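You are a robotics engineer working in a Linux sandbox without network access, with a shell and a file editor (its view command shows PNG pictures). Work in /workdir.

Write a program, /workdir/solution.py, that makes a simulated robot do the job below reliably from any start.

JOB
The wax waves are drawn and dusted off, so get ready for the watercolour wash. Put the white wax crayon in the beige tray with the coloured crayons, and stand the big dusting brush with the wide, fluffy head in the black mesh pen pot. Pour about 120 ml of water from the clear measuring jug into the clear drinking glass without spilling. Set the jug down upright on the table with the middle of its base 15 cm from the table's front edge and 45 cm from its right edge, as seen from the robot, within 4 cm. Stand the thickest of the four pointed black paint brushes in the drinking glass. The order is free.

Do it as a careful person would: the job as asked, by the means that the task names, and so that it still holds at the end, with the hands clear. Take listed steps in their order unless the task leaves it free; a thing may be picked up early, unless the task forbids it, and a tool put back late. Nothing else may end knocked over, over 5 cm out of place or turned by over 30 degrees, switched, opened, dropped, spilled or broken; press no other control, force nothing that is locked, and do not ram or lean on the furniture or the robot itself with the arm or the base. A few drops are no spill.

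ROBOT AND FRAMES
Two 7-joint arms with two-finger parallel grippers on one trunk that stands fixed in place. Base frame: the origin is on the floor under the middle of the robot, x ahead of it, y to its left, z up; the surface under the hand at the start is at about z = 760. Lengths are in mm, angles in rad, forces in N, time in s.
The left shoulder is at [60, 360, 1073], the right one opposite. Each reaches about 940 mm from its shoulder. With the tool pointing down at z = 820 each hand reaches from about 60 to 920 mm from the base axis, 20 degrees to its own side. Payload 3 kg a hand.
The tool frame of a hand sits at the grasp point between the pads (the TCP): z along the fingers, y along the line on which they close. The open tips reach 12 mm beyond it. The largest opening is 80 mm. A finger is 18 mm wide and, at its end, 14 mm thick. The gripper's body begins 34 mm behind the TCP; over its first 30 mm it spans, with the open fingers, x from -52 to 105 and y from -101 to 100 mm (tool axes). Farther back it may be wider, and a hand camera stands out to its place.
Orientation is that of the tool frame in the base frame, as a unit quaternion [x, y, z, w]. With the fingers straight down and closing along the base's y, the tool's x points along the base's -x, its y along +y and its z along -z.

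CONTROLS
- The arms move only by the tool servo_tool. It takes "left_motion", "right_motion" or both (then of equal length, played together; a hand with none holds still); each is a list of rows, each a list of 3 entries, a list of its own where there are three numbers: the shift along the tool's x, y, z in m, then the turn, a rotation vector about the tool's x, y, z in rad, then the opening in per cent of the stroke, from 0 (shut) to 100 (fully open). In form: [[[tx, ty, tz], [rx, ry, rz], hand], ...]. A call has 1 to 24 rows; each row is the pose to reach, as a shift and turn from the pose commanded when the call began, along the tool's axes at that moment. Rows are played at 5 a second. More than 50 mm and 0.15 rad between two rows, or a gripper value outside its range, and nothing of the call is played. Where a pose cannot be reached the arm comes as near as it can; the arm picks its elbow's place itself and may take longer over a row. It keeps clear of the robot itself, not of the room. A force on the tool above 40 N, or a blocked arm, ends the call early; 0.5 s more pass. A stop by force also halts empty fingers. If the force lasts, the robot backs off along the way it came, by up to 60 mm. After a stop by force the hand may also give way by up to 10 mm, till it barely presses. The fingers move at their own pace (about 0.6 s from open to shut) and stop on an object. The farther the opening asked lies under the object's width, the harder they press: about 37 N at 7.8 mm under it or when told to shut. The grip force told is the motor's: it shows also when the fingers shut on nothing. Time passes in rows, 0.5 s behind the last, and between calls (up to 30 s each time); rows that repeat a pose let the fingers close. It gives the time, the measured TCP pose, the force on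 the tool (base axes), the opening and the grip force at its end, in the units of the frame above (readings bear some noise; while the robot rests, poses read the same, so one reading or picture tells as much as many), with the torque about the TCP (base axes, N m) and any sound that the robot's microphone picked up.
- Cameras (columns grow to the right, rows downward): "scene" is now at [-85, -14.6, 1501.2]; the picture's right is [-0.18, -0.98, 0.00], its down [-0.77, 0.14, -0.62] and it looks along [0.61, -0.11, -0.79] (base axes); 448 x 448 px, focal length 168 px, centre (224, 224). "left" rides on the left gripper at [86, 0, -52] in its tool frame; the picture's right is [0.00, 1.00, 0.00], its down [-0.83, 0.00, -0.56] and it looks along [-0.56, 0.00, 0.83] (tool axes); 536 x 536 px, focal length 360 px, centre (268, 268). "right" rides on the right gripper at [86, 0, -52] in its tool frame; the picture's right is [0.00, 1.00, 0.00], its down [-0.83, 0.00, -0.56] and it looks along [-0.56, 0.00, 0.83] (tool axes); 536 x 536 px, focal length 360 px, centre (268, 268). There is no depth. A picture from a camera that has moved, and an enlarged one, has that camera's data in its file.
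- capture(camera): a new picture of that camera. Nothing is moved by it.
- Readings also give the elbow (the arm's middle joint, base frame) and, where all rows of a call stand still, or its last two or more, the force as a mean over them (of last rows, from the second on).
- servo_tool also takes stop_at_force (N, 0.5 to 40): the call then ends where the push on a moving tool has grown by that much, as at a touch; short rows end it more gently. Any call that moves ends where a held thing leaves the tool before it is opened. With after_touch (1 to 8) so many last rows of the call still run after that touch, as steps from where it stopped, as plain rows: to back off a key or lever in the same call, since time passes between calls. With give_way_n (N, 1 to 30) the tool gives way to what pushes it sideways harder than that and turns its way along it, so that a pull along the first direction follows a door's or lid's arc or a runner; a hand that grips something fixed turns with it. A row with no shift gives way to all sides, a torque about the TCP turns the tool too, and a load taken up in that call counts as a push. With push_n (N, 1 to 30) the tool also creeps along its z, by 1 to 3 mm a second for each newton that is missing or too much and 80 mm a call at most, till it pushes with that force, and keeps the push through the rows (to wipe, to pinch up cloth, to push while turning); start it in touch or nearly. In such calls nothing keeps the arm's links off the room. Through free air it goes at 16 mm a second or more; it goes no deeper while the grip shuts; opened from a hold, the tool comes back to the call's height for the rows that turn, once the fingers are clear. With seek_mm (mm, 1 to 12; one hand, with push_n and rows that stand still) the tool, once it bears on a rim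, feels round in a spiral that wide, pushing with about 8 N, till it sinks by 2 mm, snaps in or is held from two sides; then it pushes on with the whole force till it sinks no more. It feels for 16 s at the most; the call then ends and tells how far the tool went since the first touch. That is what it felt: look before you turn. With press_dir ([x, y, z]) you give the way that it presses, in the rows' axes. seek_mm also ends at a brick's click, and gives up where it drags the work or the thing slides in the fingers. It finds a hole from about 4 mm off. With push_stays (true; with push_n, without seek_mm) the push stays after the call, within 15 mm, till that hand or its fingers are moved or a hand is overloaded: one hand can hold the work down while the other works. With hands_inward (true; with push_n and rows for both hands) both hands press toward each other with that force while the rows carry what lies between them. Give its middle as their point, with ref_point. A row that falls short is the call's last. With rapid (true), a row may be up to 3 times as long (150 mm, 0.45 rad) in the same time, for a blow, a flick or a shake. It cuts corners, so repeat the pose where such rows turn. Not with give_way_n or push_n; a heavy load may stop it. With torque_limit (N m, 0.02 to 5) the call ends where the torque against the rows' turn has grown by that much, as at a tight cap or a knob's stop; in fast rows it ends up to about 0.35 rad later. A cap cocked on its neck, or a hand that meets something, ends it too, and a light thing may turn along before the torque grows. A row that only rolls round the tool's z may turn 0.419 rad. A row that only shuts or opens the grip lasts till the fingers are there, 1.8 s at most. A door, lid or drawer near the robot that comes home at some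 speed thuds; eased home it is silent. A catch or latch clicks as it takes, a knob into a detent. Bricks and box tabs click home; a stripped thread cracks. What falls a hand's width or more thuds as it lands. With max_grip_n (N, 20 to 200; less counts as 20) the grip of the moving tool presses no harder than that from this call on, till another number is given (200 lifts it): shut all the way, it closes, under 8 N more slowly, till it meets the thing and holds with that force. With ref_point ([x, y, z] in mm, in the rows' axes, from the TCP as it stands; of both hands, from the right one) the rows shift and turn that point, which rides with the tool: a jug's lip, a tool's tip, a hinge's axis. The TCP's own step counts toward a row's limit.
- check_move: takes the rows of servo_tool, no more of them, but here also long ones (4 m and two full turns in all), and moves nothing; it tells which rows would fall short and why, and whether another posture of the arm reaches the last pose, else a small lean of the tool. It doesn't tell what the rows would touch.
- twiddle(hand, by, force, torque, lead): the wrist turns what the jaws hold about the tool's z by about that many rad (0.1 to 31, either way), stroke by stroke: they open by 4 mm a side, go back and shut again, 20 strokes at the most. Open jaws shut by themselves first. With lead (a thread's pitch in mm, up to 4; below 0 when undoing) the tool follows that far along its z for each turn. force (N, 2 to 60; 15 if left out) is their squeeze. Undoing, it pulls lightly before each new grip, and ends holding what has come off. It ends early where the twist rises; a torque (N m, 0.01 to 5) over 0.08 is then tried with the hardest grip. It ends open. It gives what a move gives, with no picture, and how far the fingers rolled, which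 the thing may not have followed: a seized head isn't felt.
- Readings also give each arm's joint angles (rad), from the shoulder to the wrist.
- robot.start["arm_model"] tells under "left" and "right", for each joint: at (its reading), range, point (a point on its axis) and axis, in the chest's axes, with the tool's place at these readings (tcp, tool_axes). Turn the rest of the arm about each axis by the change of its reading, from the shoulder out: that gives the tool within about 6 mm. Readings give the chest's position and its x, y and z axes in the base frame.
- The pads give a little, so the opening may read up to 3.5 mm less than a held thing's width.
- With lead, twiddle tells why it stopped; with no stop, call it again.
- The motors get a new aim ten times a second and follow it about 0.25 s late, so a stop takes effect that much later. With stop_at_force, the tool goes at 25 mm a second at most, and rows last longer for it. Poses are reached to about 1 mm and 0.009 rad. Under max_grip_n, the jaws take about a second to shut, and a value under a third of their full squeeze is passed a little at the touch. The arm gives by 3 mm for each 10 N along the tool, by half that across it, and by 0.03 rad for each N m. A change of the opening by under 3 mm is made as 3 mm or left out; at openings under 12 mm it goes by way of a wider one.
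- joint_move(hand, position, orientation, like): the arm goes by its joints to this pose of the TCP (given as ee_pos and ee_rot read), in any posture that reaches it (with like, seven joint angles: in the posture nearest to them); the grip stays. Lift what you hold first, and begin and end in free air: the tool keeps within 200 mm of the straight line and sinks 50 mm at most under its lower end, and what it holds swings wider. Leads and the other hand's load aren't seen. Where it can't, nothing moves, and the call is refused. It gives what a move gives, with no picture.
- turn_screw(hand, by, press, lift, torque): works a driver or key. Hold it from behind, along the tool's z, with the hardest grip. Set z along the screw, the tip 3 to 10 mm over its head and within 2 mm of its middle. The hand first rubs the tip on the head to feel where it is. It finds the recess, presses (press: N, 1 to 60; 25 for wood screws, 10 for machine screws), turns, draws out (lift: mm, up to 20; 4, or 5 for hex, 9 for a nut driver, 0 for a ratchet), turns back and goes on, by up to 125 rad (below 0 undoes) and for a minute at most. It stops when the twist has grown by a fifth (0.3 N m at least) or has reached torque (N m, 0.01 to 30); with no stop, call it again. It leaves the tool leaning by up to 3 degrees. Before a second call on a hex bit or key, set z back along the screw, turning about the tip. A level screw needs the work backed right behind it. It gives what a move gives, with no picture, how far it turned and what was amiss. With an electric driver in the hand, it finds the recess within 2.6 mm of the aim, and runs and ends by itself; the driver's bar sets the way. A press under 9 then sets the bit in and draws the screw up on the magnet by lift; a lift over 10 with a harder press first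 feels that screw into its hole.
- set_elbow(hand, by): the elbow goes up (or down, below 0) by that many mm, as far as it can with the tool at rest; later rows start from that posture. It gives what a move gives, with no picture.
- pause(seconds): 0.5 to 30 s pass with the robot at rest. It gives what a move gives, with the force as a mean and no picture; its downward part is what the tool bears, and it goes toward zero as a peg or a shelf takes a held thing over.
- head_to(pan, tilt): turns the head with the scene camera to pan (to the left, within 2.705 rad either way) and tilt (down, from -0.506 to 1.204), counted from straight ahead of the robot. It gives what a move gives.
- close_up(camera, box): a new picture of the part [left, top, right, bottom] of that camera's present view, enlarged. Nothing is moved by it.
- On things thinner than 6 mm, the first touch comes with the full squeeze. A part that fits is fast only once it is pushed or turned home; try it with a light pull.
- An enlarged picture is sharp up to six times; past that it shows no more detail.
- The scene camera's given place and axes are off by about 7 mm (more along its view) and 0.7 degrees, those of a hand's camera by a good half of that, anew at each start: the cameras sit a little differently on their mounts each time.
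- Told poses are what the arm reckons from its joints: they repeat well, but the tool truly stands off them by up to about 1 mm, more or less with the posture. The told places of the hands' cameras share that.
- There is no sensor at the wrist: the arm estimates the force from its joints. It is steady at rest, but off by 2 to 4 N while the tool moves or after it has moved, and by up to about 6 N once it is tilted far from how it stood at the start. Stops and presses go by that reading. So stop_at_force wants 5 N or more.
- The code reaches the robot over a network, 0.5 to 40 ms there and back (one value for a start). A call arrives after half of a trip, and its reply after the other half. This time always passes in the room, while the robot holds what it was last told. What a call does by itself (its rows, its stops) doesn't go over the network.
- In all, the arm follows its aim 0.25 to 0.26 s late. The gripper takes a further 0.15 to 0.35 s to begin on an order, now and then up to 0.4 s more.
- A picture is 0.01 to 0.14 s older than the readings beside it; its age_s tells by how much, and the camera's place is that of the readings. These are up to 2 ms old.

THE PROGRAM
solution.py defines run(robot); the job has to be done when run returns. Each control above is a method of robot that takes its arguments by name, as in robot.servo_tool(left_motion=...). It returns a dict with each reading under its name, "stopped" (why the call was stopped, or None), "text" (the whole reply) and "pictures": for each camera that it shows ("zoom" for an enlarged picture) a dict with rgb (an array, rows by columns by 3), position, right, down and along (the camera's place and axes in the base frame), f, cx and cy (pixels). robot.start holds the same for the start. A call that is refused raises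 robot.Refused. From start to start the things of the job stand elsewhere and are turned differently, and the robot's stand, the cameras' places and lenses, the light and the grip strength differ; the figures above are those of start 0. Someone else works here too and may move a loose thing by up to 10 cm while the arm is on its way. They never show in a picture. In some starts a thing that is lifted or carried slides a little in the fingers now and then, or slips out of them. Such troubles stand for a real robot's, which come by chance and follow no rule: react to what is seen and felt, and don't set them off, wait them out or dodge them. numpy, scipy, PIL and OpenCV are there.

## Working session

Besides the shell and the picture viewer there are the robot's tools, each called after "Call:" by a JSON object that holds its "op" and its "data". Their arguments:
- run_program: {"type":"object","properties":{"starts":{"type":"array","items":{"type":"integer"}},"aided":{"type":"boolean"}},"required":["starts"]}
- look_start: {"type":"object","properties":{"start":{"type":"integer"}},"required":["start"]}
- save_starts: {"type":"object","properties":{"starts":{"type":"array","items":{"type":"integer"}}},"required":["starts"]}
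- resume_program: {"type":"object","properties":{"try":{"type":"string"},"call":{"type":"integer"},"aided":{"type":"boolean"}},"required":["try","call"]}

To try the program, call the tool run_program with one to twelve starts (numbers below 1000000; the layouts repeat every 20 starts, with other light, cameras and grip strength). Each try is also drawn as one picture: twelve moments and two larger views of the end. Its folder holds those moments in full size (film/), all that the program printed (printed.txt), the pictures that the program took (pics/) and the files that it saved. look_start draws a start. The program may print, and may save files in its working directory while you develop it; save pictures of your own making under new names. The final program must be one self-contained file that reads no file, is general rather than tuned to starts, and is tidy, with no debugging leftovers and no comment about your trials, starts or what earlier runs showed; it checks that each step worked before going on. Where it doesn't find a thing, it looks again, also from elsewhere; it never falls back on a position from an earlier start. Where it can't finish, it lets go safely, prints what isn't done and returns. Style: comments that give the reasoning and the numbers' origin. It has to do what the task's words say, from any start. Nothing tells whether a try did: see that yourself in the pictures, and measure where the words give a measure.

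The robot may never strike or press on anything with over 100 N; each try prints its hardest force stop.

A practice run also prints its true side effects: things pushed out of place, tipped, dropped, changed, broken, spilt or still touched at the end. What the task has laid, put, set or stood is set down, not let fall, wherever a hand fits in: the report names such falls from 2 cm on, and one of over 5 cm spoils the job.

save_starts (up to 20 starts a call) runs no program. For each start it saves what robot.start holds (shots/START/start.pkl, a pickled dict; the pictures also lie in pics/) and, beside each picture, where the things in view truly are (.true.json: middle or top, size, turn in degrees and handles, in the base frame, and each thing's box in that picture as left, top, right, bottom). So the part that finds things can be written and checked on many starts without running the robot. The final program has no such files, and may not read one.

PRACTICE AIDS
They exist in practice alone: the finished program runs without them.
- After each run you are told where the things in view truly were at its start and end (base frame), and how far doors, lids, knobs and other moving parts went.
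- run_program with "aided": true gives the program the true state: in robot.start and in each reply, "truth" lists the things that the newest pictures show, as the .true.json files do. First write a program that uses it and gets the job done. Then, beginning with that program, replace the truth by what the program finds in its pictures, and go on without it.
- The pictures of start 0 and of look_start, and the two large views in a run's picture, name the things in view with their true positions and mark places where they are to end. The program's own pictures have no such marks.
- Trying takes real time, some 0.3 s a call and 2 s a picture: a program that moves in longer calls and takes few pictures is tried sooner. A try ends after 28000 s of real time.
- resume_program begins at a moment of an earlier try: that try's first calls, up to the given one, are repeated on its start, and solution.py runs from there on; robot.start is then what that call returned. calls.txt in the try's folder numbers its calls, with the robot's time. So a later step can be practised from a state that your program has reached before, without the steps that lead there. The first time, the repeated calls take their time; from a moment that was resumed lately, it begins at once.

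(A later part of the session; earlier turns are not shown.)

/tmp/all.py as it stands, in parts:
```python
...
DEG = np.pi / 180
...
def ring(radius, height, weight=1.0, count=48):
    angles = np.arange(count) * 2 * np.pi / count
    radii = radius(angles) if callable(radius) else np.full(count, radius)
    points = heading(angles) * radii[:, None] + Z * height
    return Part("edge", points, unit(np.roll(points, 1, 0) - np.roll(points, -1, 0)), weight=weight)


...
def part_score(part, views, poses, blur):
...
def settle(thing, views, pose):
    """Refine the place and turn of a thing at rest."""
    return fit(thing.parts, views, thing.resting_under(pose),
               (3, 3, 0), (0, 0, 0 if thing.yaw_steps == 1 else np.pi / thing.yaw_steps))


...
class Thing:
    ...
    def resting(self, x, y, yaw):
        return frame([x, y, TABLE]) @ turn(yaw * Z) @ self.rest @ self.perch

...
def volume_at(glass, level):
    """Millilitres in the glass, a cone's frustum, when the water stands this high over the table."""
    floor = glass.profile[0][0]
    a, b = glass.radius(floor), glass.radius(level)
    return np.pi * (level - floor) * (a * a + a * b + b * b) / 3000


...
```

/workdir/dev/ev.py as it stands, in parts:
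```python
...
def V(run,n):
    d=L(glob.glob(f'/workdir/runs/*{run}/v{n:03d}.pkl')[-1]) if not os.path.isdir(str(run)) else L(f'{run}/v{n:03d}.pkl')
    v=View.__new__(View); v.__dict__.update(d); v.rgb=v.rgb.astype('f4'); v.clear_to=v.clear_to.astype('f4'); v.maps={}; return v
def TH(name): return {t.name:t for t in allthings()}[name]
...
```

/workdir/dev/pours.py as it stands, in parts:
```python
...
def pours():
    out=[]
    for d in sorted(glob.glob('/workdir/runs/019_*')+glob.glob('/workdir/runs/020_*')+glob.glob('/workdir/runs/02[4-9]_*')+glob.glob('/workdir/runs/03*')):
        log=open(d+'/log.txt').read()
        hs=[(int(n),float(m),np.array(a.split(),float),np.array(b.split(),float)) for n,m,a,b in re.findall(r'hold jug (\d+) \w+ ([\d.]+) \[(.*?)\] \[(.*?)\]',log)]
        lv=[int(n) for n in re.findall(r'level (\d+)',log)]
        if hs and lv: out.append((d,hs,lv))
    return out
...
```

```bash
cd /workdir; cat src/g_bench.py; cat dev/ev.py dev/pours.py dev/ed.py
```

```text
# ------------------------------------------------------------------ moving and looking about

TRAVEL_HEIGHT = 115.0  # hands and loads cross the table above the glass and the pot, wherever they are
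HOVER = 80.0           # the height of the last look before a hand goes down
BEARINGS = np.arange(0, 360, 15) * DEG

# Places of the hand cameras that cover the table's reachable part, each turned another
# way so that the errors of their mounts show: hand, camera position, bearing, elevation.
SURVEY = [("left", (470, 330, 1220), 180, 90), ("right", (470, -130, 1220), 180, 90),
          ("right", (450, -350, 1220), 140, 90), ("right", (435, -355, 1150), 100, 56),
          ("left", (490, 80, 1220), 215, 90), ("left", (470, 315, 1150), 90, 56),
          ("left", (560, 130, 1130), 180, 62)]


class Bench:
    """The robot, what it knows of the table, and the ways to move over it and look at it."""

    def __init__(self, robot):
        self.robot = robot
        readings = dict(robot.start)
        self.left, self.right = Hand(robot, "left", readings), Hand(robot, "right", readings)
        self.left.other, self.right.other = self.right, self.left
        # In the order of the search: what is hardest to mistake claims its place first.
        self.things = [make_tray(), make_pot(), make_jug(), make_glass(),
                       make_duster(), make_paint_brush(), make_crayon()]
        self.tray, self.pot, self.jug, self.glass, self.duster, self.brush, self.crayon = self.things
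        self.corner = None
        self.overview = []

    def known(self, but=()):
        """The things that have been seen and are not in a hand."""
        return [thing for thing in self.things
                if thing.pose is not None and thing not in (*but, self.left.load, self.right.load)]

    def obstacles(self, but=()):
        head_post = balls_along([-110, 0, TABLE], [-110, 0, 1500], 90)
        return np.vstack([head_post] + [balls_at(thing.pose, thing.balls) for thing in self.known(but)])

    # ---- moving

    def reach_cost(self, hand, paths):
        """For paths of a few tool poses each: a cost that grows near the arm's limits, infinite past them."""
        paths = np.asarray(paths)
        joints, margin = hand.arm.solve(paths.reshape(-1, 4, 4))
        palm = balls_at(paths.reshape(-1, 4, 4), PALM_BALLS)
        room = np.minimum(gap(np.concatenate([hand.arm.forearm_balls(joints), palm], 1), hand.other.body()),
                          gap(palm, hand.arm.pedestal))
        margin, room = (values.reshape(len(paths), -1).min(1) for values in (margin, room))
        wraps = np.abs(np.diff(joints[:, 6].reshape(len(paths), -1), axis=1)).max(1, initial=0) > 2.5
        cost = 4 * ramp(margin, 0.5, 0) ** 2 + 2 * ramp(room, 90, 25)
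        return np.where((margin < 0.04) | (room < 25) | wraps, np.inf, cost)

    def room_cost(self, paths, balls, but=(), wanted=25.0):
        """The same for the room between the things on the table and balls that ride on the paths."""
        room = gap(balls_at(np.asarray(paths), balls), self.obstacles(but)).min(1)
        return np.where(room < 3, np.inf, 5 * ramp(room, wanted, 0) ** 2)

    def route(self, hand, goal, height):
        """Rows up to a height, across and down; and the poses of the way across."""
        start, shape, arm = hand.pose(), hand.shape(), hand.arm
        (swing_a, yaw_a), (swing_b, yaw_b) = swing_and_yaw(start), swing_and_yaw(goal)
        last_joint_turn = arm.solve(goal[None])[0][0, 6] - hand.joints()[6]  # it cannot go all round
        yaw_b = nearest_turn(yaw_b, yaw_a + arm.bearing(goal) - arm.bearing(start) + arm.side * last_joint_turn)
        pivot = np.zeros(3) if hand.load is None else place(hand.held)  # a load turns on the spot
        a, b = (place(raised(pose, max(0, height - lowest(balls_at(pose, shape)))) @ frame(pivot))
                for pose in (start, goal))
        climb, step, spin = (36.0, 36.0, 0.12) if hand.load is None else (9.0, 20.0, 0.08)  # a row
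        count = max(np.linalg.norm(b - a) / step, (np.linalg.norm(swing_b - swing_a) + abs(yaw_b - yaw_a)) / spin)
        over = [frame(a + (b - a) * share) @ turn(swing_a + (swing_b - swing_a) * share)
                @ turn((yaw_a + (yaw_b - yaw_a) * share) * Z) @ DOWN @ frame(-pivot)
                for share in (0, *eased(count))]
        over = [raised(pose, max(0, height - lowest(balls_at(pose, shape)))) for pose in over]
        return straight(start, over[0], climb) + over[1:] + straight(over[-1], goal, climb), np.array(over)

    def try_go(self, hand, goal, then=()):
        """Travel to a pose if there is a clear way, and the arm can go on from there. Tells whether it did."""
        distance, angle = apart(hand.pose(), goal)
        hop = distance < 40 and angle < 15 * DEG
        for height in [0.0] * bool(hop) + [TRAVEL_HEIGHT + more for more in (0, 55, 110, 190)]:
            rows, over = self.route(hand, goal, height)
            whole_way = balls_at(np.array(rows), hand.shape())
            to_things, to_arm = gap(whole_way, self.obstacles()), gap(whole_way, hand.other.body())
            if (gap(balls_at(over, hand.shape()), self.obstacles()).min() > (20 if height else 5)
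                    and to_things.min() > min(3, to_things[0] - 6) and to_arm.min() > min(20, to_arm[0] - 2)
                    and hand.can_follow(rows, then)):
                hand.follow(rows)
                return True
        return False

    def go_to_best(self, hand, costs, paths):
        """Go to the start of the cheapest path that the arm can follow; its index, or None."""
        for index in np.argsort(costs)[:8]:
            if np.isfinite(costs[index]) and self.try_go(hand, paths[index][0], paths[index][1:]):
                return index
        return None

    def park(self, hand):
        """Go high up on its own side, elbow straight up as the planning takes it to be. Tells whether it moved."""
        home = frame([400, 560 * SIDE[hand.name], 1150]) @ turn(np.pi * Z) @ DOWN
        away = apart(hand.pose(), home)[0] > 20
        if away and not self.try_go(hand, home):
            hand.move(raised(hand.pose(), max(0, 270 - lowest(balls_at(hand.pose(), hand.shape())))))
        posture = hand.arm.solve(home[None])[0][0]
        if np.abs(hand.joints() - posture).max() > 0.4:
            hand.readings.update(self.robot.joint_move(
                hand=hand.name, position=place(home).tolist(),
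                orientation=Rotation.from_matrix(home[:3, :3]).as_quat().tolist(), like=posture.tolist()))
        return away

    def aim(self, hand, target, distances, elevations, dislike=lambda bearing: 0.0, also_see=(), keep_from=()):
        """Point a hand's camera at a target, from the first distance and elevation if it can.

        It keeps a free line of sight to the target and the points also_see, and stays away
        from where the other hand will be at the poses keep_from. Tells whether it got there.
        """
        options = list(itertools.product(distances, BEARINGS, np.array(elevations) * DEG))
        poses = np.array([looking_at(target, *option) for option in options])
        other = hand.other
        later = np.array([other.pose(), *keep_from])
        limbs = np.vstack([other.body(), *other.arm.forearm_balls(other.arm.solve(later)[0]), *balls_at(later, PALM_BALLS)])
        balls = balls_at(poses, hand.shape())
        own = np.concatenate([balls, hand.arm.forearm_balls(hand.arm.solve(poses)[0])], 1)
        room = gap(own, np.vstack([limbs, *balls_at(later, other.shape()), self.obstacles()]))
        no_screen = [thing for thing in self.known() if thing.height() < 60 or thing.distance(target) < 60]
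        screens = np.vstack([limbs, hand.arm.pedestal, self.obstacles(no_screen)])
        hidden = 0
        for point in (target, *also_see):
            sight = np.linspace(place(poses @ CAMERA), point, 24, axis=1)
            hidden = hidden + ramp(gap(np.pad(sight, ((0, 0), (0, 0), (0, 1))), screens), 30, -25)
        costs = (self.reach_cost(hand, poses[:, None]) + 4 * hidden + 3 * ramp(room, 90, 35)
                 + np.where((room < 35) | (lowest(balls) < TRAVEL_HEIGHT), np.inf, 0)
                 + [dislike(bearing) + abs(distance - distances[0]) / 120 + abs(elevation / DEG - elevations[0]) / 15
                    + 0.15 * apart(hand.pose(), pose)[1] for (distance, bearing, elevation), pose in zip(options, poses)])
        hand.set_opening(80)  # open fingers hide least
        return self.go_to_best(hand, costs, poses[:, None]) is not None

    # ---- looking

    def survey(self):
        """Look over the whole table. Each later survey looks from a little elsewhere."""
        hands, views, offset = {"left": self.left, "right": self.right}, [], 0
        if self.overview:
            offset = np.random.default_rng().uniform(-30, 30, 3)
            for hand in hands.values():
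                self.park(hand)
        for name, position, bearing, elevation in SURVEY:
            hands[name].set_opening(80)
            if self.try_go(hands[name], looking_at(np.array(position) + offset, 0, bearing * DEG, elevation * DEG)):
                views.append(hands[name].look())
        if len(views) < 3:
            raise Trouble("the cameras could not be brought over the table")
        self.overview = views
        if self.corner is None:
            calibrate([self.left.mount, self.right.mount], views, find_corner(views)[0])
            corner, match = find_corner(views)
            self.corner = corner if match > 0.5 else None

    def search_table(self, thing):
        """Find a thing in the last survey; a doubtful match gets a closer look."""
        low, last_seen = (200, -650) if self.corner is None else place(self.corner)[:2], thing.pose
        thing.pose, match = search(thing, self.overview, low, (960, 620), self.neighbours(thing))
        if match >= thing.least_score or self.look_for(thing):
            return True
        thing.pose = last_seen
        return False

    def neighbours(self, thing):
        """The things in whose place this one cannot be."""
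        homes = {self.crayon: self.tray, self.duster: self.pot, self.brush: self.glass}
        return [other for other in self.known([thing, homes.get(thing)])
                if homes.get(other) is not thing and not (thing.fallen or other.fallen)]

    def spot(self, thing, views):
        """Find a thing again where it was, or as far away as it may have got."""
        same, same_match = settle(thing, views, thing.pose)
        around, leeway = place(thing.pose)[:2], thing.leeway()
        best, best_match = search(thing, views, around - leeway, around + leeway, self.neighbours(thing))
        # The farther it would have been moved, the more clearly the new place has to win.
        if best_match >= thing.least_score and best_match > same_match * (1.03 + thing.distance(place(best)) / 800):
            thing.pose = best
        elif same_match >= thing.least_score:
            thing.pose = same
        else:
            return False
        return True

    def has_moved(self, thing, view):
        before = place(thing.pose)
        return self.spot(thing, [view]) and thing.distance(before) > 14  # more than a view from the side errs

    @staticmethod
    def confirm(thing, view, parts):
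        """Whether these parts of a thing still show at its place, which is then refined."""
        if len(parts) < 4:  # a bare handle looks the same all along
            return False
        pose, match = settle(replace(thing, parts=parts), [view], thing.pose)
        if match >= thing.least_score:
            thing.pose = pose
        return match >= thing.least_score

    def hand_near(self, point):
        """The hand on that side of the table, with the other one out of its way."""
        hand = self.left if point[1] > -20 else self.right
        self.park(hand.other)
        return hand

    def look_for(self, thing, hand=None):
        """Look down at a thing's last place; if that shows nothing, look from one side, then from another."""
        target, views = place(thing.pose) * [1, 1, 0] + Z * (TABLE + 40), []
        hand = hand or self.hand_near(target)
        for distances, elevations in (((320, 380, 460), (85, 70, 55, 42)), ((320, 380, 460), (55, 42)),
                                      ((460, 380), (70, 55))):
            earlier = np.array([azimuth(place(view.told) - target) for view in views])
            if self.aim(hand, target, distances, elevations, lambda bearing: np.cos(bearing - earlier).sum()):
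                views.append(hand.look(target, thing.leeway() + 70))
                if self.spot(thing, views[-1:]) or (len(views) > 1 and self.spot(thing, views)):
                    return True
        return False

    def find(self, thing, needed=True):
        """Find a thing with empty hands: near its last place, or else anywhere on the table."""
        if not self.look_for(thing):
            self.survey()
            if not self.search_table(thing) and needed:
                raise Lost(f"the {thing.name} is nowhere to be seen")

    def bare_share(self, points):
        """How much of these places on the table the last survey shows to be bare."""
        on_table = points * [1, 1, 0] + Z * TABLE
        return float(part_score(Part("bare", on_table), self.overview, np.eye(4)[None], 2.0)[0])
"""offline helpers"""
import glob,pickle,sys,time,os
src=''.join(open(f).read() for f in sorted(glob.glob('/workdir/src/[a-z]_*.py')))
open('/tmp/all.py','w').write(src); exec(compile(src,'/tmp/all.py','exec'))
np.set_printoptions(precision=2,suppress=True,linewidth=170)
def L(f): return pickle.load(open(f,'rb'))
def tool(st,h): return frame(st[h+'_ee_pos'],Rotation.from_quat(st[h+'_ee_rot']).as_matrix())
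def camof(d):
    for h in SIDE:
        if np.linalg.norm(place(tool(d['state'],h)@CAMERA)-d['position'])<10: return h
    return 'scene'
def mkview(d,mounts):
    st=d['state']; cam=camof(d)
    balls=np.vstack([balls_at(tool(st,h),finger_balls(st[h+'_opening']) if h==cam else hand_balls(st[h+'_opening'])) for h in SIDE])
    v=View(d,mounts[cam],balls); v.cam=cam; v.truth=d.get('truth'); v.state=st; return v
NAMES={'glass':'brush glass','pen pot':'pen pot','jug':'measuring jug','tray':'crayon tray','white crayon':'white wax crayon','dusting brush':'soft dusting brush','thick paint brush':'thick paint brush'}
def truepose(th,truth):
    t=truth[NAMES[th.name]]; c=np.array(t.get('centre',t.get('top'))); a=t['yaw']*DEG
    if th.name=='jug': c=c-14.5*heading(a)
    return th.resting(c[0],c[1],a)
def allthings(): return [make_glass(),make_duster(),make_tray(),make_pot(),make_paint_brush(),make_crayon(),make_jug()]
def draw(v,items,sc=1):
    im=cv2.resize((255*(v.rgb/255)**.75*(.6+.4*(v.clear_to>2000)[...,None])).astype('u1')[:,:,::-1],None,fx=sc,fy=sc,interpolation=cv2.INTER_CUBIC)
    for parts,pose in items:
        for p in parts:
            P=carried(pose if p.spin is None else facing(pose[None],p.spin,v)[0][0],p.points)
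            for u in v.project(P)[0]:
                if abs(u).max()<3000: cv2.circle(im,tuple(int(round(x)) for x in (u+.5)*sc-.5),1,(0,255,0) if p.kind=='edge' else (255,0,255),-1)
    return im
def mont(ims,cols,size=None,out='/tmp/m.png'):
    if size: ims=[cv2.resize(i,(size,size),interpolation=cv2.INTER_AREA) for i in ims]
    ims=list(ims)
    while len(ims)%cols: ims.append(ims[0]*0)
    cv2.imwrite(out,np.vstack([np.hstack(ims[i:i+cols]) for i in range(0,len(ims),cols)]))
def newmounts(): return {k:np.zeros(6) for k in ('left','right','scene')}
SURV=sorted(glob.glob('/workdir/runs/00[78]_*'))
def V(run,n):
    d=L(glob.glob(f'/workdir/runs/*{run}/v{n:03d}.pkl')[-1]) if not os.path.isdir(str(run)) else L(f'{run}/v{n:03d}.pkl')
    v=View.__new__(View); v.__dict__.update(d); v.rgb=v.rgb.astype('f4'); v.clear_to=v.clear_to.astype('f4'); v.maps={}; return v
def TH(name): return {t.name:t for t in allthings()}[name]
def parts_report(th,views,pose,blur=.6): return ' '.join(f'{p.kind}{part_score(p,views,pose[None],blur)[0]:.2f}' for p in th.parts)+f' = {score(th.parts,views,pose[None],blur)[0]:.2f}'
def share_seen(parts, views, pose):
    points = carried(pose, np.vstack([part.points for part in parts]))[None]
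    return max(float(view.sees(*view.project(points)).mean()) for view in views)
def jobs_in_order(b): return [CrayonJob(b,b.crayon,b.tray),DusterJob(b,b.duster,b.pot),JugJob(b),PaintBrushJob(b,b.brush,b.glass)]
def survey_of(run):
    "the first survey's views with the calibrated mounts, and the true crayon pose"
    import re
    d=glob.glob(f'/workdir/runs/*{run}')[-1]; vs=[V(run,n) for n in range(7)]; mounts={}
    for n in range(7,40):
        w=V(run,n); mounts[w.cam]=w.mount
        if len(mounts)==2: break
    for v in vs: v.mount=mounts[v.cam]; v.clear_to=v.robot_depths()
    x,y=map(float,re.search(r'survey \d+ \(([-\d.]+),([-\d.]+)',open(d+'/log.txt').read()).groups())
    corner=frame([round((x-20)/50)*50+20,round(y/50)*50,760])
    return vs,corner,TH('white crayon').resting(corner[0,3]+466,corner[1,3]+805,93*DEG)
RUNS=[f'013_start{s}' for s in (62,64,74,75,91)]+[f'019_start{s}' for s in (101,103,105,106,107,108,109,116)]
from ev import *
import re
def pours():
    out=[]
    for d in sorted(glob.glob('/workdir/runs/019_*')+glob.glob('/workdir/runs/020_*')+glob.glob('/workdir/runs/02[4-9]_*')+glob.glob('/workdir/runs/03*')):
        log=open(d+'/log.txt').read()
        hs=[(int(n),float(m),np.array(a.split(),float),np.array(b.split(),float)) for n,m,a,b in re.findall(r'hold jug (\d+) \w+ ([\d.]+) \[(.*?)\] \[(.*?)\]',log)]
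        lv=[int(n) for n in re.findall(r'level (\d+)',log)]
        if hs and lv: out.append((d,hs,lv))
    return out
if __name__=='__main__':
  for d,hs,lv in pours():
    v=V(d,lv[0]); jug=v.other@v.held; phi=abs(nearest_turn(azimuth(place(v.told)-place(v.poses['glass']))-azimuth(jug[:3,0])))/DEG
    first=hs[0]; inp=[h for h in hs if h[0] in lv]; last=hs[-1]
    f=lambda h:f'{h[1]:.2f} '+' '.join(f'{x:3.0f}' for x in h[2])+' /'+' '.join(f'{x:3.0f}' for x in h[3])
    print(d[14:],f'phi{phi:4.0f} |',f(first),'|',f(inp[-1]),f'min {min(h[1] for h in inp):.2f} |',f(last))
def sub(f,a,b):
    p='/workdir/src/'+f; s=open(p).read(); assert s.count(a)==1,(f,s.count(a),a[:70]); open(p,'w').write(s.replace(a,b))
def between(f,a,b,new):
    p='/workdir/src/'+f; s=open(p).read(); assert s.count(a)==1,(f,s.count(a),a[:70]); i=s.index(a); j=s.index(b,i+1) if b else len(s); open(p,'w').write(s[:i]+new+s[j:])
```

```bash
cd /workdir/dev; python pours.py; ls ../runs | tail -30; df -h /workdir | tail -1; grep -n "jug\|level\|calm\|best\|glass" ../runs/024_start200/log.txt | sed -n 1,200p | tail -90 | cut -c1-170
```

```text
019_start101 phi 105 | 0.61   2  -1  -0 / -1  -2   2 | 0.66   2  -0  -9 /-10  -0   3 min 0.63 | 0.55   4   0  -8 /-10  -1   4
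019_start103 phi 105 | 0.72   1  -0  -1 / -2  -3   1 | 0.71   2  -0  -5 /-13  -2  -1 min 0.66 | 0.50   2   1  -7 /-11  -2  -0
019_start105 phi  90 | 0.68   1  -1   1 /  0  -1   2 | 0.71   1  -0  -1 /  1   0   1 min 0.67 | 0.81   3  -1   0 /  2   0   4
019_start106 phi 120 | 0.56  -1  -4   1 / -2   3   2 | 0.78  -2  -4   0 /  5   4  -0 min 0.73 | 0.59  -3  -6  -2 /  4   2  -2
019_start107 phi 135 | 0.63   1  -1  -1 / -0   1   5 | 0.60   0   0  -2 /  7   0  13 min 0.46 | 0.63   1  -4   0 /  5   5   0
019_start108 phi 135 | 0.66  -1   0  -1 / -0   2   6 | 0.76  -2  -1   0 / -2   0   3 min 0.59 | 0.67  -3   0   1 / -2   1   3
019_start109 phi 105 | 0.73  -2  -2  -1 /  1   3   1 | 0.76  -2  -2  -0 /  4   3  -1 min 0.69 | 0.78  -4  -4  -0 /  4   2   2
019_start116 phi 105 | 0.68  -1  -0   0 / -1   2   0 | 0.66  -2  -0   7 / -8   0   0 min 0.66 | 0.92  -4  -0   7 / -8   1   4
020_start110 phi 105 | 0.70   1  -1  -0 / -0  -1   6 | 0.71   3  -2  -9 /-15  -2   3 min 0.69 | 0.50   4  -0 -10 /-14  -1   6
020_start112 phi 120 | 0.72  -3  -1   1 / -1   2   4 | 0.74  -3  -1   1 /  1   2   2 min 0.70 | 0.57  -5  -2  -2 /  1   3  -1
020_start113 phi 104 | 0.74  -2   0   0 / -2   2   1 | 0.78  -2   1   4 /  0   3  -1 min 0.75 | 0.93  -4  -1   2 / -0   6  -2
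020_start117 phi 136 | 0.63  -2   1  -2 / -0   1   3 | 0.73  -0   2  -1 /  3  -2  -2 min 0.66 | 0.88  -0  -0   1 /  1  -1  -1
020_start118 phi 120 | 0.66  -1  -0   0 /  0   0   2 | 0.78  -1  -1  -2 / -3  -1   1 min 0.72 | 0.61  -2  -0  -1 / -1  -0   4
020_start119 phi 119 | 0.72  -2  -1   1 / -0  -1   2 | 0.78  -1  -1  -2 /  1  -2   4 min 0.77 | 0.69  -2   0  -1 /  1  -2   1
020_start135 phi 120 | 0.80  -1  -1   0 / -0  -1   3 | 0.76   0  -0  -1 / -3  -2   0 min 0.72 | 0.70  -0   0  -2 / -2  -2   3
020_start136 phi 135 | 0.58   2  -1  -0 / -4   0   2 | 0.73  -1  -1   2 / -5   5  -2 min 0.73 | 0.71  -1   0   4 / -4   4  -1
024_start200 phi  60 | 0.68   1  -0  -3 / -3  -2  12 | 0.25  -6  39  -1 / -2  -1  -2 min 0.25 | 0.67   2   2  -4 /  2  -1  11
024_start201 phi  90 | 0.61  -1   0  -1 /  1   2   2 | 0.61  -2  -0   2 / -4   2   2 min 0.60 | 0.61  -2  -0   2 / -3   3   0
024_start202 phi 136 | 0.62   0   3   3 / -4  -0   3 | 0.77  -0   1   4 / -4   1   0 min 0.67 | 0.93  -1   0   3 / -4   2   1
024_start203 phi 105 | 0.67   0   0   1 /  2   1  -0 | 0.80   0  -0  -1 /  5   2  -3 min 0.74 | 0.74   1   1   2 /  1  -1   0
024_start204 phi 120 | 0.63   0   1   0 / -1   1   1 | 0.80   0   0  -0 / -3   1   3 min 0.69 | 0.77  -1  -1  -0 / -3   3  -0
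024_start205 phi  90 | 0.72   2   1   1 /  0  -2   1 | 0.73   3  -0  -3 /  0  -0   4 min 0.72 | 0.89   3  -0  -2 / -2   0   1
024_start206 phi 106 | 0.70   2  -1  -1 / -1  -2   9 | 0.72   4  -1  -8 /-15  -1   6 min 0.65 | 0.54   4   1 -10 /-14   1   8
024_start207 phi 121 | 0.61   0  -0  -1 / -0   2   2 | 0.77   1   1   2 /  3   2   7 min 0.74 | 0.62  -1   1  -2 /  5   3  -2
020_start117
020_start118
020_start119
020_start135
020_start136
021_start10
022_start1
022_start11
022_start13
022_start14
022_start3
022_start5
022_start7
022_start9
023_start0
023_start12
023_start15
023_start16
023_start2
023_start4
023_start6
023_start8
024_start200
024_start201
024_start202
024_start203
024_start204
024_start205
024_start206
024_start207
/dev/vda        252G  8.0G   74G  10% /
4:[79|26] table jug True (464.8,-283.3,760.0 y-88 t0) [0.64 0.32 0.26]
5:[81|26] table glass True (435.0,65.3,760.0 y0 t0) [0.69 0.33 0.3 ]
9:[149|62] best left 16 (0.7, 0) 62 (787.5,147.9,859.6 y92 t15) [ 0.2  1.   0.2  1.  -0.4  1.2 -1. ]
14:[199|88] best left 1 (0.4, 0) 11 (445.4,230.7,858.1 y99 t15) [ 0.1  0.1  0.2  2.6 -0.4  0.6 -0.7]
15:[212|95] best right 64 (2.6, 0) 59 (656.8,34.2,974.4 y-45 t24) [ 0.2  0.7  0.4  1.3  0.1  1.2 -1.9]
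21:[264|122] best left 165 (3.0, 0) 10 (345.6,188.1,856.0 y88 t25) [ 0.2 -0.   0.4  2.7 -0.5  0.8 -0.5]
22:[270|126] best right 48 (0.2, 0) 74 (346.7,-89.5,1098.3 y-120 t6) [ 0.1 -0.7  0.5  2.6  0.4  1.1 -0.6]
23:[272|126] spot glass [15] True (432.6,66.1,760.0 y0 t0) same 0.69 other 0.36
28:[316|152] best left 24 (0.0, 0) 213 (346.6,216.4,1031.4 y90 t29) [ 0.3 -0.5  0.3  2.6 -0.3  1.3 -0.9]
30:[328|159] best left 39 (-2.5, 0) 170 (304.8,217.1,995.3 y-165 t9) [ 0.1 -0.7  0.4  2.9  0.4  1.1  0.4]
31:[341|168] best left 0 (-2.6, 0) 170 (419.4,233.3,995.2 y0 t9) [ 0.6 -0.5 -0.3  2.8 -0.3  0.7 -2.6]
33:[355|175] best left 165 (3.3, 0) 7 (358.1,183.0,856.0 y87 t25) [ 0.4 -0.   0.2  2.7 -0.5  0.8 -0.5]
34:[361|179] best right 48 (0.2, 0) 74 (345.7,-88.5,1098.8 y-120 t6) [ 0.1 -0.6  0.5  2.5  0.4  1.1 -0.6]
35:[363|179] spot glass [21] True (432.3,65.9,760.0 y0 t0) same 0.70 other 0.37
39:[411|204] best left 12 (1.3, 0) 13 (538.3,388.5,1031.0 y0 t40) [ 0.1  0.3 -0.2  1.8  0.   1.8 -3.2]
40:[418|207] best right 32 (2.5, 0) 26 (439.5,152.9,1095.3 y-120 t26) [ 0.   0.1  0.9  2.1 -0.   0.6 -0.1]
47:[479|239] best right 1 (0.3, 0) 2 (467.0,-362.4,956.3 y-178 t0) [-0.4 -0.3  0.5  2.7  0.2  0.7 -0.2]
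48:[489|246] best left 21 (0.2, 0) 38 (416.5,-110.4,1096.5 y105 t6) [ 0.5  0.1  0.4  2.   0.   1.  -0.4]
49:[491|246] spot jug [27] True (465.7,-287.3,760.0 y-88 t0) same 0.71 other 0.37
50:[492|246] confirm jug 28 True 4 0.59 (464.5,-283.3,760.0 y-89 t0)
51:[503|254] spot jug [29] True (463.4,-287.1,760.0 y-90 t0) same 0.57 other 0.3
52:[503|254] just_moved jug 29 False
53:[510|258] took jug right (465.6,-362.3,876.0 y-179 t0) at [ 79.  -0. 116.] width 48.3 35.4
54:[510|258] best right None None 0 (465.7,-362.3,891.0 y-179 t0) [-0.5 -0.1  0.5  2.7  0.1  0.5 -0.1]
55:[543|270] best right 18 (0.2, 0) 9 (432.6,-69.9,1041.1 y-180 t35) [-0.4  0.3  1.3  2.  -0.6  1.6  1.1]
56:[563|277] best left 102 (1.6, 0) 17 (656.8,290.0,1044.2 y45 t34) [ 0.1  0.5 -0.2  1.5  0.5  1.7 -2.5]
57:[565|277] spot glass [30] True (435.8,66.0,760.0 y0 t0) same 0.62 other 0.22
58:[566|277] hold jug 30 True 0.68 [ 0.8 -0.4 -2.6] [-2.7 -2.4 12.3] (432.7,-84.1,892.5 y-87 t36)
59:[591|286] best right 23 (0.4, 0) 9 (557.5,30.8,1051.5 y-107 t34) [-0.4  0.5  1.3  2.  -1.2  1.1  0.2]
60:[593|286] spot glass [31] True (435.9,66.0,760.0 y0 t0) same 0.65 other 0.2
61:[594|286] hold jug 31 True 0.61 [ 3.2  0.1 -1. ] [-1.6 -2.2  6.4] (571.0,30.0,907.3 y-17 t37)
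62:[608|290] hold jug 32 True 0.55 [ 1.5  3.8 -0.6] [-0.3 -0.7  5. ] (565.5,21.5,835.1 y-16 t38)
63:[615|292] hold jug 33 True 0.44 [-1.5  9.4 -1.3] [-0.1 -0.2  3.9] (565.9,18.5,838.7 y-14 t41)
64:[616|292] level 33 None None
65:[637|295] hold jug 34 True 0.44 [-5.  16.2 -3.3] [ 0.2 -0.8  1.7] (565.8,12.5,843.5 y-12 t43)
66:[637|295] level 34 None None
67:[678|297] hold jug 35 True 0.43 [-5.9 24.6 -3.4] [-2.2 -1.  -3.8] (569.4,14.6,848.2 y-15 t47)
68:[678|297] level 35 None None
69:[728|300] hold jug 36 True 0.44 [-6.4 38.9 -0.9] [-2.3 -1.3 -2.4] (572.8,5.7,851.6 y-20 t52)
70:[728|300] level 36 20.0 21
71:[839|304] hold jug 37 False 0.25 [-6.4 38.9 -0.9] [-2.3 -1.3 -2.4] (586.2,25.0,853.7 y-15 t54)
72:[839|304] level 37 43.5 106
73:[887|306] hold jug 38 False 0.25 [-6.4 38.9 -0.9] [-2.3 -1.3 -2.4] (585.3,26.5,854.8 y-15 t54)
74:[887|306] level 38 50.0 130
75:[938|312] level 39 49.5 128
76:[941|312] calm 48.5 49.75
77:[996|329] best right 0 (0.2, 0) 49 (549.1,-201.0,972.3 y-89 t39) [-1.4  1.2  1.5  2.4 -0.9  0.6 -0.9]
78:[1007|334] best left 20 (3.1, 0) 45 (237.2,-64.3,1094.2 y150 t26) [ 0.3 -0.7  0.9  2.6  0.4  0.7  0.4]
79:[1010|334] hold jug 41 True 0.57 [-6.3 10.  -1.8] [ 1.2 -0.5  1.2] (471.0,-148.1,867.7 y2 t29)
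80:[1027|342] best right 2 (0.3, 0) 70 (510.1,-131.7,977.5 y-31 t11) [-1.1  1.   1.6  2.3 -0.9  1.2 -1.5]
81:[1029|342] hold jug 42 True 0.67 [ 1.4  2.8 -2.6] [ 2.8 -1.7 10.1] (469.5,-177.7,842.6 y60 t10)
82:[1036|345] best right 2 (0.1, 0) 76 (507.4,-131.4,986.1 y-33 t3) [-1.   0.9  1.7  2.2 -0.9  1.3 -1.5]
83:[1038|345] hold jug 43 True 0.67 [ 2.   2.  -4.5] [ 1.6 -1.1 10.6] (471.0,-198.4,858.2 y62 t1)
85:[1071|361] spot jug [44] True (469.3,-196.1,760.0 y63 t0) same 0.67 other 0.3
86:[1094|380] best left 36 (0.0, 0) 13 (630.3,62.8,855.5 y81 t25) [ 0.   0.8  0.7  1.6 -0.9  1.2 -0.6]
87:[1100|384] best right 45 (0.1, 0) 39 (307.5,-60.4,1099.4 y-135 t6) [ 0.1 -0.8  0.7  2.6  0.5  1.2 -0.3]
88:[1101|384] spot glass [45] True (434.2,64.2,760.0 y0 t0) same 0.71 other 0.34
92:[1133|408] best left 20 (0.0, 0) 229 (627.9,65.0,1032.0 y75 t29) [ 0.   0.5  0.8  1.6 -0.8  1.5 -0.9]
94:[1142|414] best left 0 (-2.8, 0) 184 (696.0,82.6,990.3 y-0 t9) [-0.4  0.7  1.   1.7 -0.8  1.  -2.3]
95:[1153|421] best left 33 (-2.5, 0) 184 (580.0,98.7,991.5 y165 t10) [-0.2  0.3  0.7  1.9 -0.2  1.2  0.3]
97:[1169|430] best left 36 (0.0, 0) 13 (635.6,59.3,856.3 y83 t25) [ 0.1  0.8  0.6  1.6 -0.9  1.3 -0.6]
98:[1176|434] best right 45 (0.1, 0) 38 (308.5,-62.2,1098.2 y-135 t6) [ 0.1 -0.8  0.7  2.6  0.5  1.2 -0.3]
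99:[1177|434] spot glass [51] True (433.9,64.1,760.0 y0 t0) same 0.66 other 0.35
103:[1219|459] best left 12 (0.6, 0) 12 (391.5,64.4,1019.6 y0 t43) [-0.7  0.7  1.5  2.1 -0.2  1.6 -2.2]
104:[1225|462] best right 34 (1.6, 0) 45 (337.2,-199.2,1095.9 y-105 t26) [ 0.2 -1.   0.1  2.9  0.5  1.  -1.2]
105:[1227|462] spot glass [54] True (433.3,65.4,760.0 y0 t0) same 0.58 other 0.33
107:[1250|472] spot glass [55] True (433.1,65.0,760.0 y0 t0) same 0.49 other 0.32
108:[1263|478] spot glass [56] True (433.2,64.9,760.0 y0 t0) same 0.52 other 0.37
110:[1288|495] best right 68 (0.1, 0) 247 (475.0,-175.1,1031.9 y-105 t29) [-0.1 -0.   0.6  2.2 -0.3  1.4 -0.6]
111:[1289|495] spot jug [57] True (468.4,-195.3,760.0 y66 t0) same 0.58 other 0.27
```

```bash
cd /workdir/dev; cat > t17.py <<'E'
from pours import *
for d,hs,lv in pours():
    log=open(d+'/log.txt').read()
    rows=re.findall(r'\|(\d+)\] level (\d+) (\S+) (\S+)',log)
    h=V(d,lv[0]).held; s=''
    for t,n,l,ml in rows:
        v=V(d,int(n)); tilt=np.arccos((v.other@h)[2,2])/DEG
        if ml!='None' or tilt>54: s+=f' {tilt:.1f}:{ml if ml!="None" else "-"}'
    calm=re.findall(r'calm \S+ (\S+)',log)
    print(d[14:],s,'=>',[round(volume_at(TH('glass'),float(c))) for c in calm])
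E
python t17.py; cat ../runs/024_start204/printed.txt; ls ../runs/024_start204 | grep -v pkl
```

```text
019_start101  55.7:- 57.7:- 59.9:- 61.7:-14 63.7:24 65.8:65 67.8:93 68.8:115 => []
019_start103  54.9:- 57.0:- 58.7:- 60.9:- 62.7:5 64.8:24 66.8:56 68.8:83 70.0:106 71.0:119 64.8:113 => [117]
019_start105  55.6:- 57.7:- 59.8:- 61.8:-15 63.6:19 66.0:51 68.1:81 69.5:107 69.7:119 64.1:113 => [119]
019_start106  55.8:- 57.6:- 59.8:- 61.7:- 63.6:5 65.8:42 67.5:67 69.8:96 70.8:113 => []
019_start107  54.4:- 56.6:- 58.7:17 60.7:42 62.6:74 64.6:111 65.0:128 58.8:121 => [124]
019_start108  54.2:- 56.2:- 58.5:- 60.2:0 62.7:31 64.3:63 66.3:106 67.1:121 61.3:117 => [123]
019_start109  56.0:- 57.9:- 59.9:- 61.8:9 63.7:35 65.6:69 67.4:104 68.2:119 62.5:111 => [119]
019_start116  56.0:- 58.0:- 59.9:- 62.0:14 64.0:42 65.9:71 67.9:106 68.3:119 62.4:117 => [119]
020_start110  54.6:- 56.7:- 58.5:- 60.9:- 63.0:17 64.6:47 66.9:81 68.0:100 69.0:113 => []
020_start112  54.0:- 56.3:- 58.1:- 59.7:- 62.1:7 64.1:31 66.2:65 68.3:100 68.7:122 63.0:115 => [121]
020_start113  54.5:- 56.5:- 58.3:- 60.4:- 62.2:- 64.2:- 66.3:21 68.2:44 70.3:71 72.2:96 73.1:109 73.4:119 68.0:113 => [117]
020_start117  54.5:- 56.4:- 58.5:- 60.7:- 62.4:- 64.6:-21 66.6:26 68.5:45 70.5:72 72.4:96 73.1:107 73.6:119 67.8:115 => [119]
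020_start118  56.0:- 58.3:- 60.2:3 61.8:19 64.1:52 66.0:83 67.3:111 67.6:122 61.9:121 => [123]
020_start119  54.5:- 56.8:- 58.8:- 60.8:-14 62.6:26 64.9:51 66.9:87 68.0:111 68.5:121 62.7:113 => [117]
020_start135  55.0:- 57.0:- 59.3:- 61.4:- 63.2:9 65.1:31 67.1:60 69.0:87 70.4:107 70.7:119 65.0:117 => [121]
020_start136  54.5:- 56.2:- 58.4:- 60.6:12 62.5:38 64.3:72 65.9:106 66.4:121 60.7:115 => [119]
024_start200  55.7:- 62.5:21 68.5:106 68.9:130 64.2:128 => [137]
024_start201  54.6:- 56.2:- 58.4:- 60.3:- 62.5:14 64.0:38 66.3:72 68.0:100 68.6:119 63.0:115 => [119]
024_start202  54.8:- 57.3:- 59.1:- 60.9:5 63.3:42 65.3:78 66.6:104 67.4:121 61.5:124 => [126]
024_start203  55.6:- 57.2:- 59.5:- 61.4:- 63.9:-17 65.5:26 67.6:49 69.7:81 71.1:100 71.6:111 72.5:117 66.3:115 => [120]
024_start204  55.5:- 57.7:- 59.7:- 61.4:-7 63.4:24 65.6:54 67.4:89 68.6:106 69.2:107 69.8:126 63.7:128 => [131]
024_start205  55.6:- 57.5:- 59.4:- 61.2:-9 63.3:28 65.5:60 67.6:87 68.6:107 69.2:121 63.5:113 => [119]
024_start206  55.4:- 57.9:- 59.7:-17 61.8:22 63.7:49 65.9:81 67.2:109 67.7:122 62.0:119 => [124]
024_start207  55.6:- 57.6:- 59.6:3 61.6:33 63.8:61 65.6:102 66.4:117 60.3:115 => [121]
The glass holds about 131 ml.
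The jug stands 149 mm from the front edge and 453 mm from the right one.
The jug stands 147 mm from the front edge and 456 mm from the right one.
All done.
calls.txt
film
film.png
log.txt
pics
printed.txt
solution.py
```

```bash
cd /workdir; sed -n 1,5p runs/024_start204/calls.txt | cut -c1-300; grep -n "" runs/024_start204/calls.txt | sed -n 120,175p | cut -c1-160
```

```text
1 0.1 s check_move
2 2.4 s servo_tool
3 2.4 s capture
4 2.5 s check_move
5 4.8 s servo_tool
120:120 241.1 s close_up
121:121 242.6 s servo_tool
122:122 242.6 s close_up
123:123 245.1 s servo_tool
124:124 245.1 s close_up
125:125 247.7 s servo_tool
126:126 247.7 s close_up
127:127 250.2 s servo_tool
128:128 250.2 s close_up
129:129 252.7 s servo_tool
130:130 252.7 s close_up
131:131 255.2 s servo_tool
132:132 255.2 s close_up
133:133 257.6 s servo_tool
134:134 257.7 s close_up
135:135 260.1 s servo_tool
136:136 260.1 s close_up
137:137 262.7 s servo_tool
138:138 262.7 s close_up
139:139 265.2 s servo_tool
140:140 265.2 s close_up
141:141 267.4 s servo_tool
142:142 267.5 s close_up
143:143 269.8 s servo_tool
144:144 269.9 s close_up
145:145 272.1 s servo_tool
146:146 272.1 s close_up
147:147 277.4 s servo_tool
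148:148 277.4 s close_up
149:149 277.5 s close_up
150:150 282.2 s servo_tool
151:151 284.1 s servo_tool
152:152 284.2 s check_move
153:153 289.5 s servo_tool
154:154 291.4 s servo_tool
155:155 291.7 s check_move
156:156 297.0 s servo_tool
157:157 302.4 s servo_tool
158:158 307.7 s servo_tool
159:159 308.6 s servo_tool
160:160 308.8 s check_move
161:161 313.9 s servo_tool
162:162 313.9 s close_up
163:163 315.6 s servo_tool
164:164 320.1 s servo_tool
165:165 322.3 s servo_tool
166:166 323.8 s servo_tool
167:167 325.7 s servo_tool
168:168 327.6 s servo_tool
169:169 329.1 s servo_tool
170:170 329.1 s close_up
171:171 330.6 s check_move
172:172 334.8 s servo_tool
173:173 336.3 s joint_move
174:174 337.0 s check_move
175:175 339.9 s servo_tool
```

```bash
cd /workdir/dev; cat > /tmp/g.py <<'E'
import numpy as np
xs=np.arange(-60,60,.5); X,Y=np.meshgrid(xs,xs); zs=np.arange(4,145,.5)
def vol(t,lipx,r0=48.5,r1=57):
    t=np.radians(t); V=0
    for z in zs:
        r=r0+(r1-r0)*z/145
        V+=((X**2+Y**2<r*r)&((X+lipx)*np.sin(t)+(z-145)*np.cos(t)<0)).sum()*.125
    return V/1000
for lip in (57,62,70):
    print(lip,[(t,round(vol(t,lip))) for t in range(54,78,2)])
E
python /tmp/g.py
```

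```text
57 [(54, 530), (56, 484), (58, 438), (60, 393), (62, 350), (64, 308), (66, 269), (68, 231), (70, 195), (72, 161), (74, 129), (76, 100)]
62 [(54, 472), (56, 425), (58, 379), (60, 335), (62, 292), (64, 252), (66, 214), (68, 178), (70, 144), (72, 114), (74, 86), (76, 60)]
70 [(54, 384), (56, 337), (58, 292), (60, 250), (62, 211), (64, 174), (66, 140), (68, 109), (70, 81), (72, 57), (74, 36), (76, 20)]
```

```bash
cd /workdir/dev; cat > t18.py <<'E'
from pours import *
jug=TH('jug')
def lev(v,pose):
    pose,_=settle(jug,[v],pose)
    L=np.arange(8,55,.25); best=[]
    for dr in (-3.5,-3,-2.5,-2,-1.5,-1):
        s=[part_score(ring(51+8.5*l/145+dr,l),[v],pose[None],.4)[0] for l in L]
        best.append((max(s),L[np.argmax(s)],dr))
    return max(best),pose
ims=[]
for d,hs,lv in pours():
    log=open(d+'/log.txt').read()
    sp=re.findall(r'spot jug \[(\d+)\] True \(([-\d.]+),([-\d.]+),760.0 y([-\d]+)',log)
    out=[]
    for n,x,y,a in sp:
        v=V(d,int(n)); r,pose=lev(v,jug.resting(float(x),float(y),float(a)*DEG)); out.append(f'v{n} {r[0]:.2f} {r[1]:.1f} {r[2]}')
    calm=re.findall(r'calm \S+ (\S+)',log)
    print(d[14:],' | '.join(out),[round(volume_at(TH('glass'),float(c))) for c in calm])
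E
python t18.py
```

```text
019_start101 v14 0.71 34.2 -3.5 | v19 0.66 33.5 -2.5 | v36 0.36 23.0 -3.5 | v42 0.67 20.0 -3.5 []
019_start103 v19 0.72 35.2 -3.5 | v39 0.43 19.0 -3.5 | v45 0.56 8.0 -1.5 [117]
019_start105 v32 0.67 34.2 -2 | v52 0.34 19.8 -3.5 | v58 0.84 24.5 -3.5 [119]
019_start106 v33 0.63 35.8 -3.5 | v52 0.37 21.2 -3 | v58 0.68 19.2 -3.5 []
019_start107 v19 0.43 38.2 -3.5 | v38 0.75 24.0 -3.5 | v44 0.62 17.2 -2 [124]
019_start108 v24 0.27 36.8 -1 | v42 0.34 23.5 -2.5 | v48 0.58 12.2 -1.5 [123]
019_start109 v114 0.61 39.8 -3.5 | v134 0.65 23.0 -3.5 | v135 0.87 20.5 -2 | v235 1.07 26.0 -3 [119]
019_start116 v127 0.64 38.2 -3 | v146 0.51 21.0 -3 | v349 0.83 16.8 -1.5 [119]
020_start110 v15 0.64 38.8 -3 | v20 0.39 34.8 -3 | v37 0.54 21.2 -3.5 | v43 0.50 19.2 -3.5 []
020_start112 v19 0.48 39.2 -2 | v39 0.53 24.2 -2.5 | v49 0.90 28.2 -3.5 [121]
020_start113 v14 0.71 22.0 -1 | v19 0.45 30.8 -3.5 | v21 0.47 31.0 -3.5 | v44 0.32 17.5 -3.5 | v50 0.62 16.0 -3.5 [117]
020_start117 v19 0.41 29.0 -2 | v40 0.32 14.2 -3.5 | v49 0.44 24.0 -3.5 [119]
020_start118 v20 0.69 37.8 -3 | v39 0.53 24.0 -3.5 | v45 0.52 21.2 -2 [123]
020_start119 v19 0.70 37.0 -2.5 | v38 0.47 22.2 -3 | v44 0.81 14.2 -1 [117]
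020_start135 v19 0.30 29.2 -1 | v39 0.55 18.5 -3 | v52 0.63 15.2 -2.5 [121]
020_start136 v22 0.38 36.2 -1 | v41 0.42 23.5 -2.5 | v47 0.70 27.2 -3.5 [119]
024_start200 v27 0.62 36.5 -3 | v29 0.65 37.8 -3 | v44 0.53 21.5 -3 | v57 0.70 24.0 -3 [137]
024_start201 v15 0.55 34.0 -1.5 | v18 0.45 38.5 -3.5 | v24 0.38 36.5 -1 | v26 0.38 38.2 -2 | v44 0.33 24.2 -3.5 | v51 0.47 19.2 -3.5 [119]
024_start202 v21 0.42 39.5 -1 | v23 0.50 39.8 -3.5 | v40 0.80 22.8 -3.5 | v46 0.50 16.0 -2.5 [126]
024_start203 v32 0.18 8.0 -1 | v34 0.16 31.2 -3 | v55 0.55 16.0 -3.5 | v62 0.79 22.5 -3.5 [120]
024_start204 v21 0.41 35.5 -2 | v23 0.40 37.0 -3.5 | v43 0.43 18.8 -3 | v49 0.70 24.8 -3.5 [131]
024_start205 v22 0.37 33.2 -1.5 | v24 0.51 8.0 -1 | v43 0.43 18.8 -3 | v59 0.93 23.8 -3.5 [119]
024_start206 v21 0.67 39.8 -3.5 | v23 0.68 8.0 -1 | v42 0.41 24.0 -3.5 | v49 0.72 18.2 -3 [124]
024_start207 v21 0.46 39.2 -1 | v23 0.50 40.8 -1.5 | v40 0.80 25.5 -3.5 | v51 0.61 18.2 -2 [121]
```

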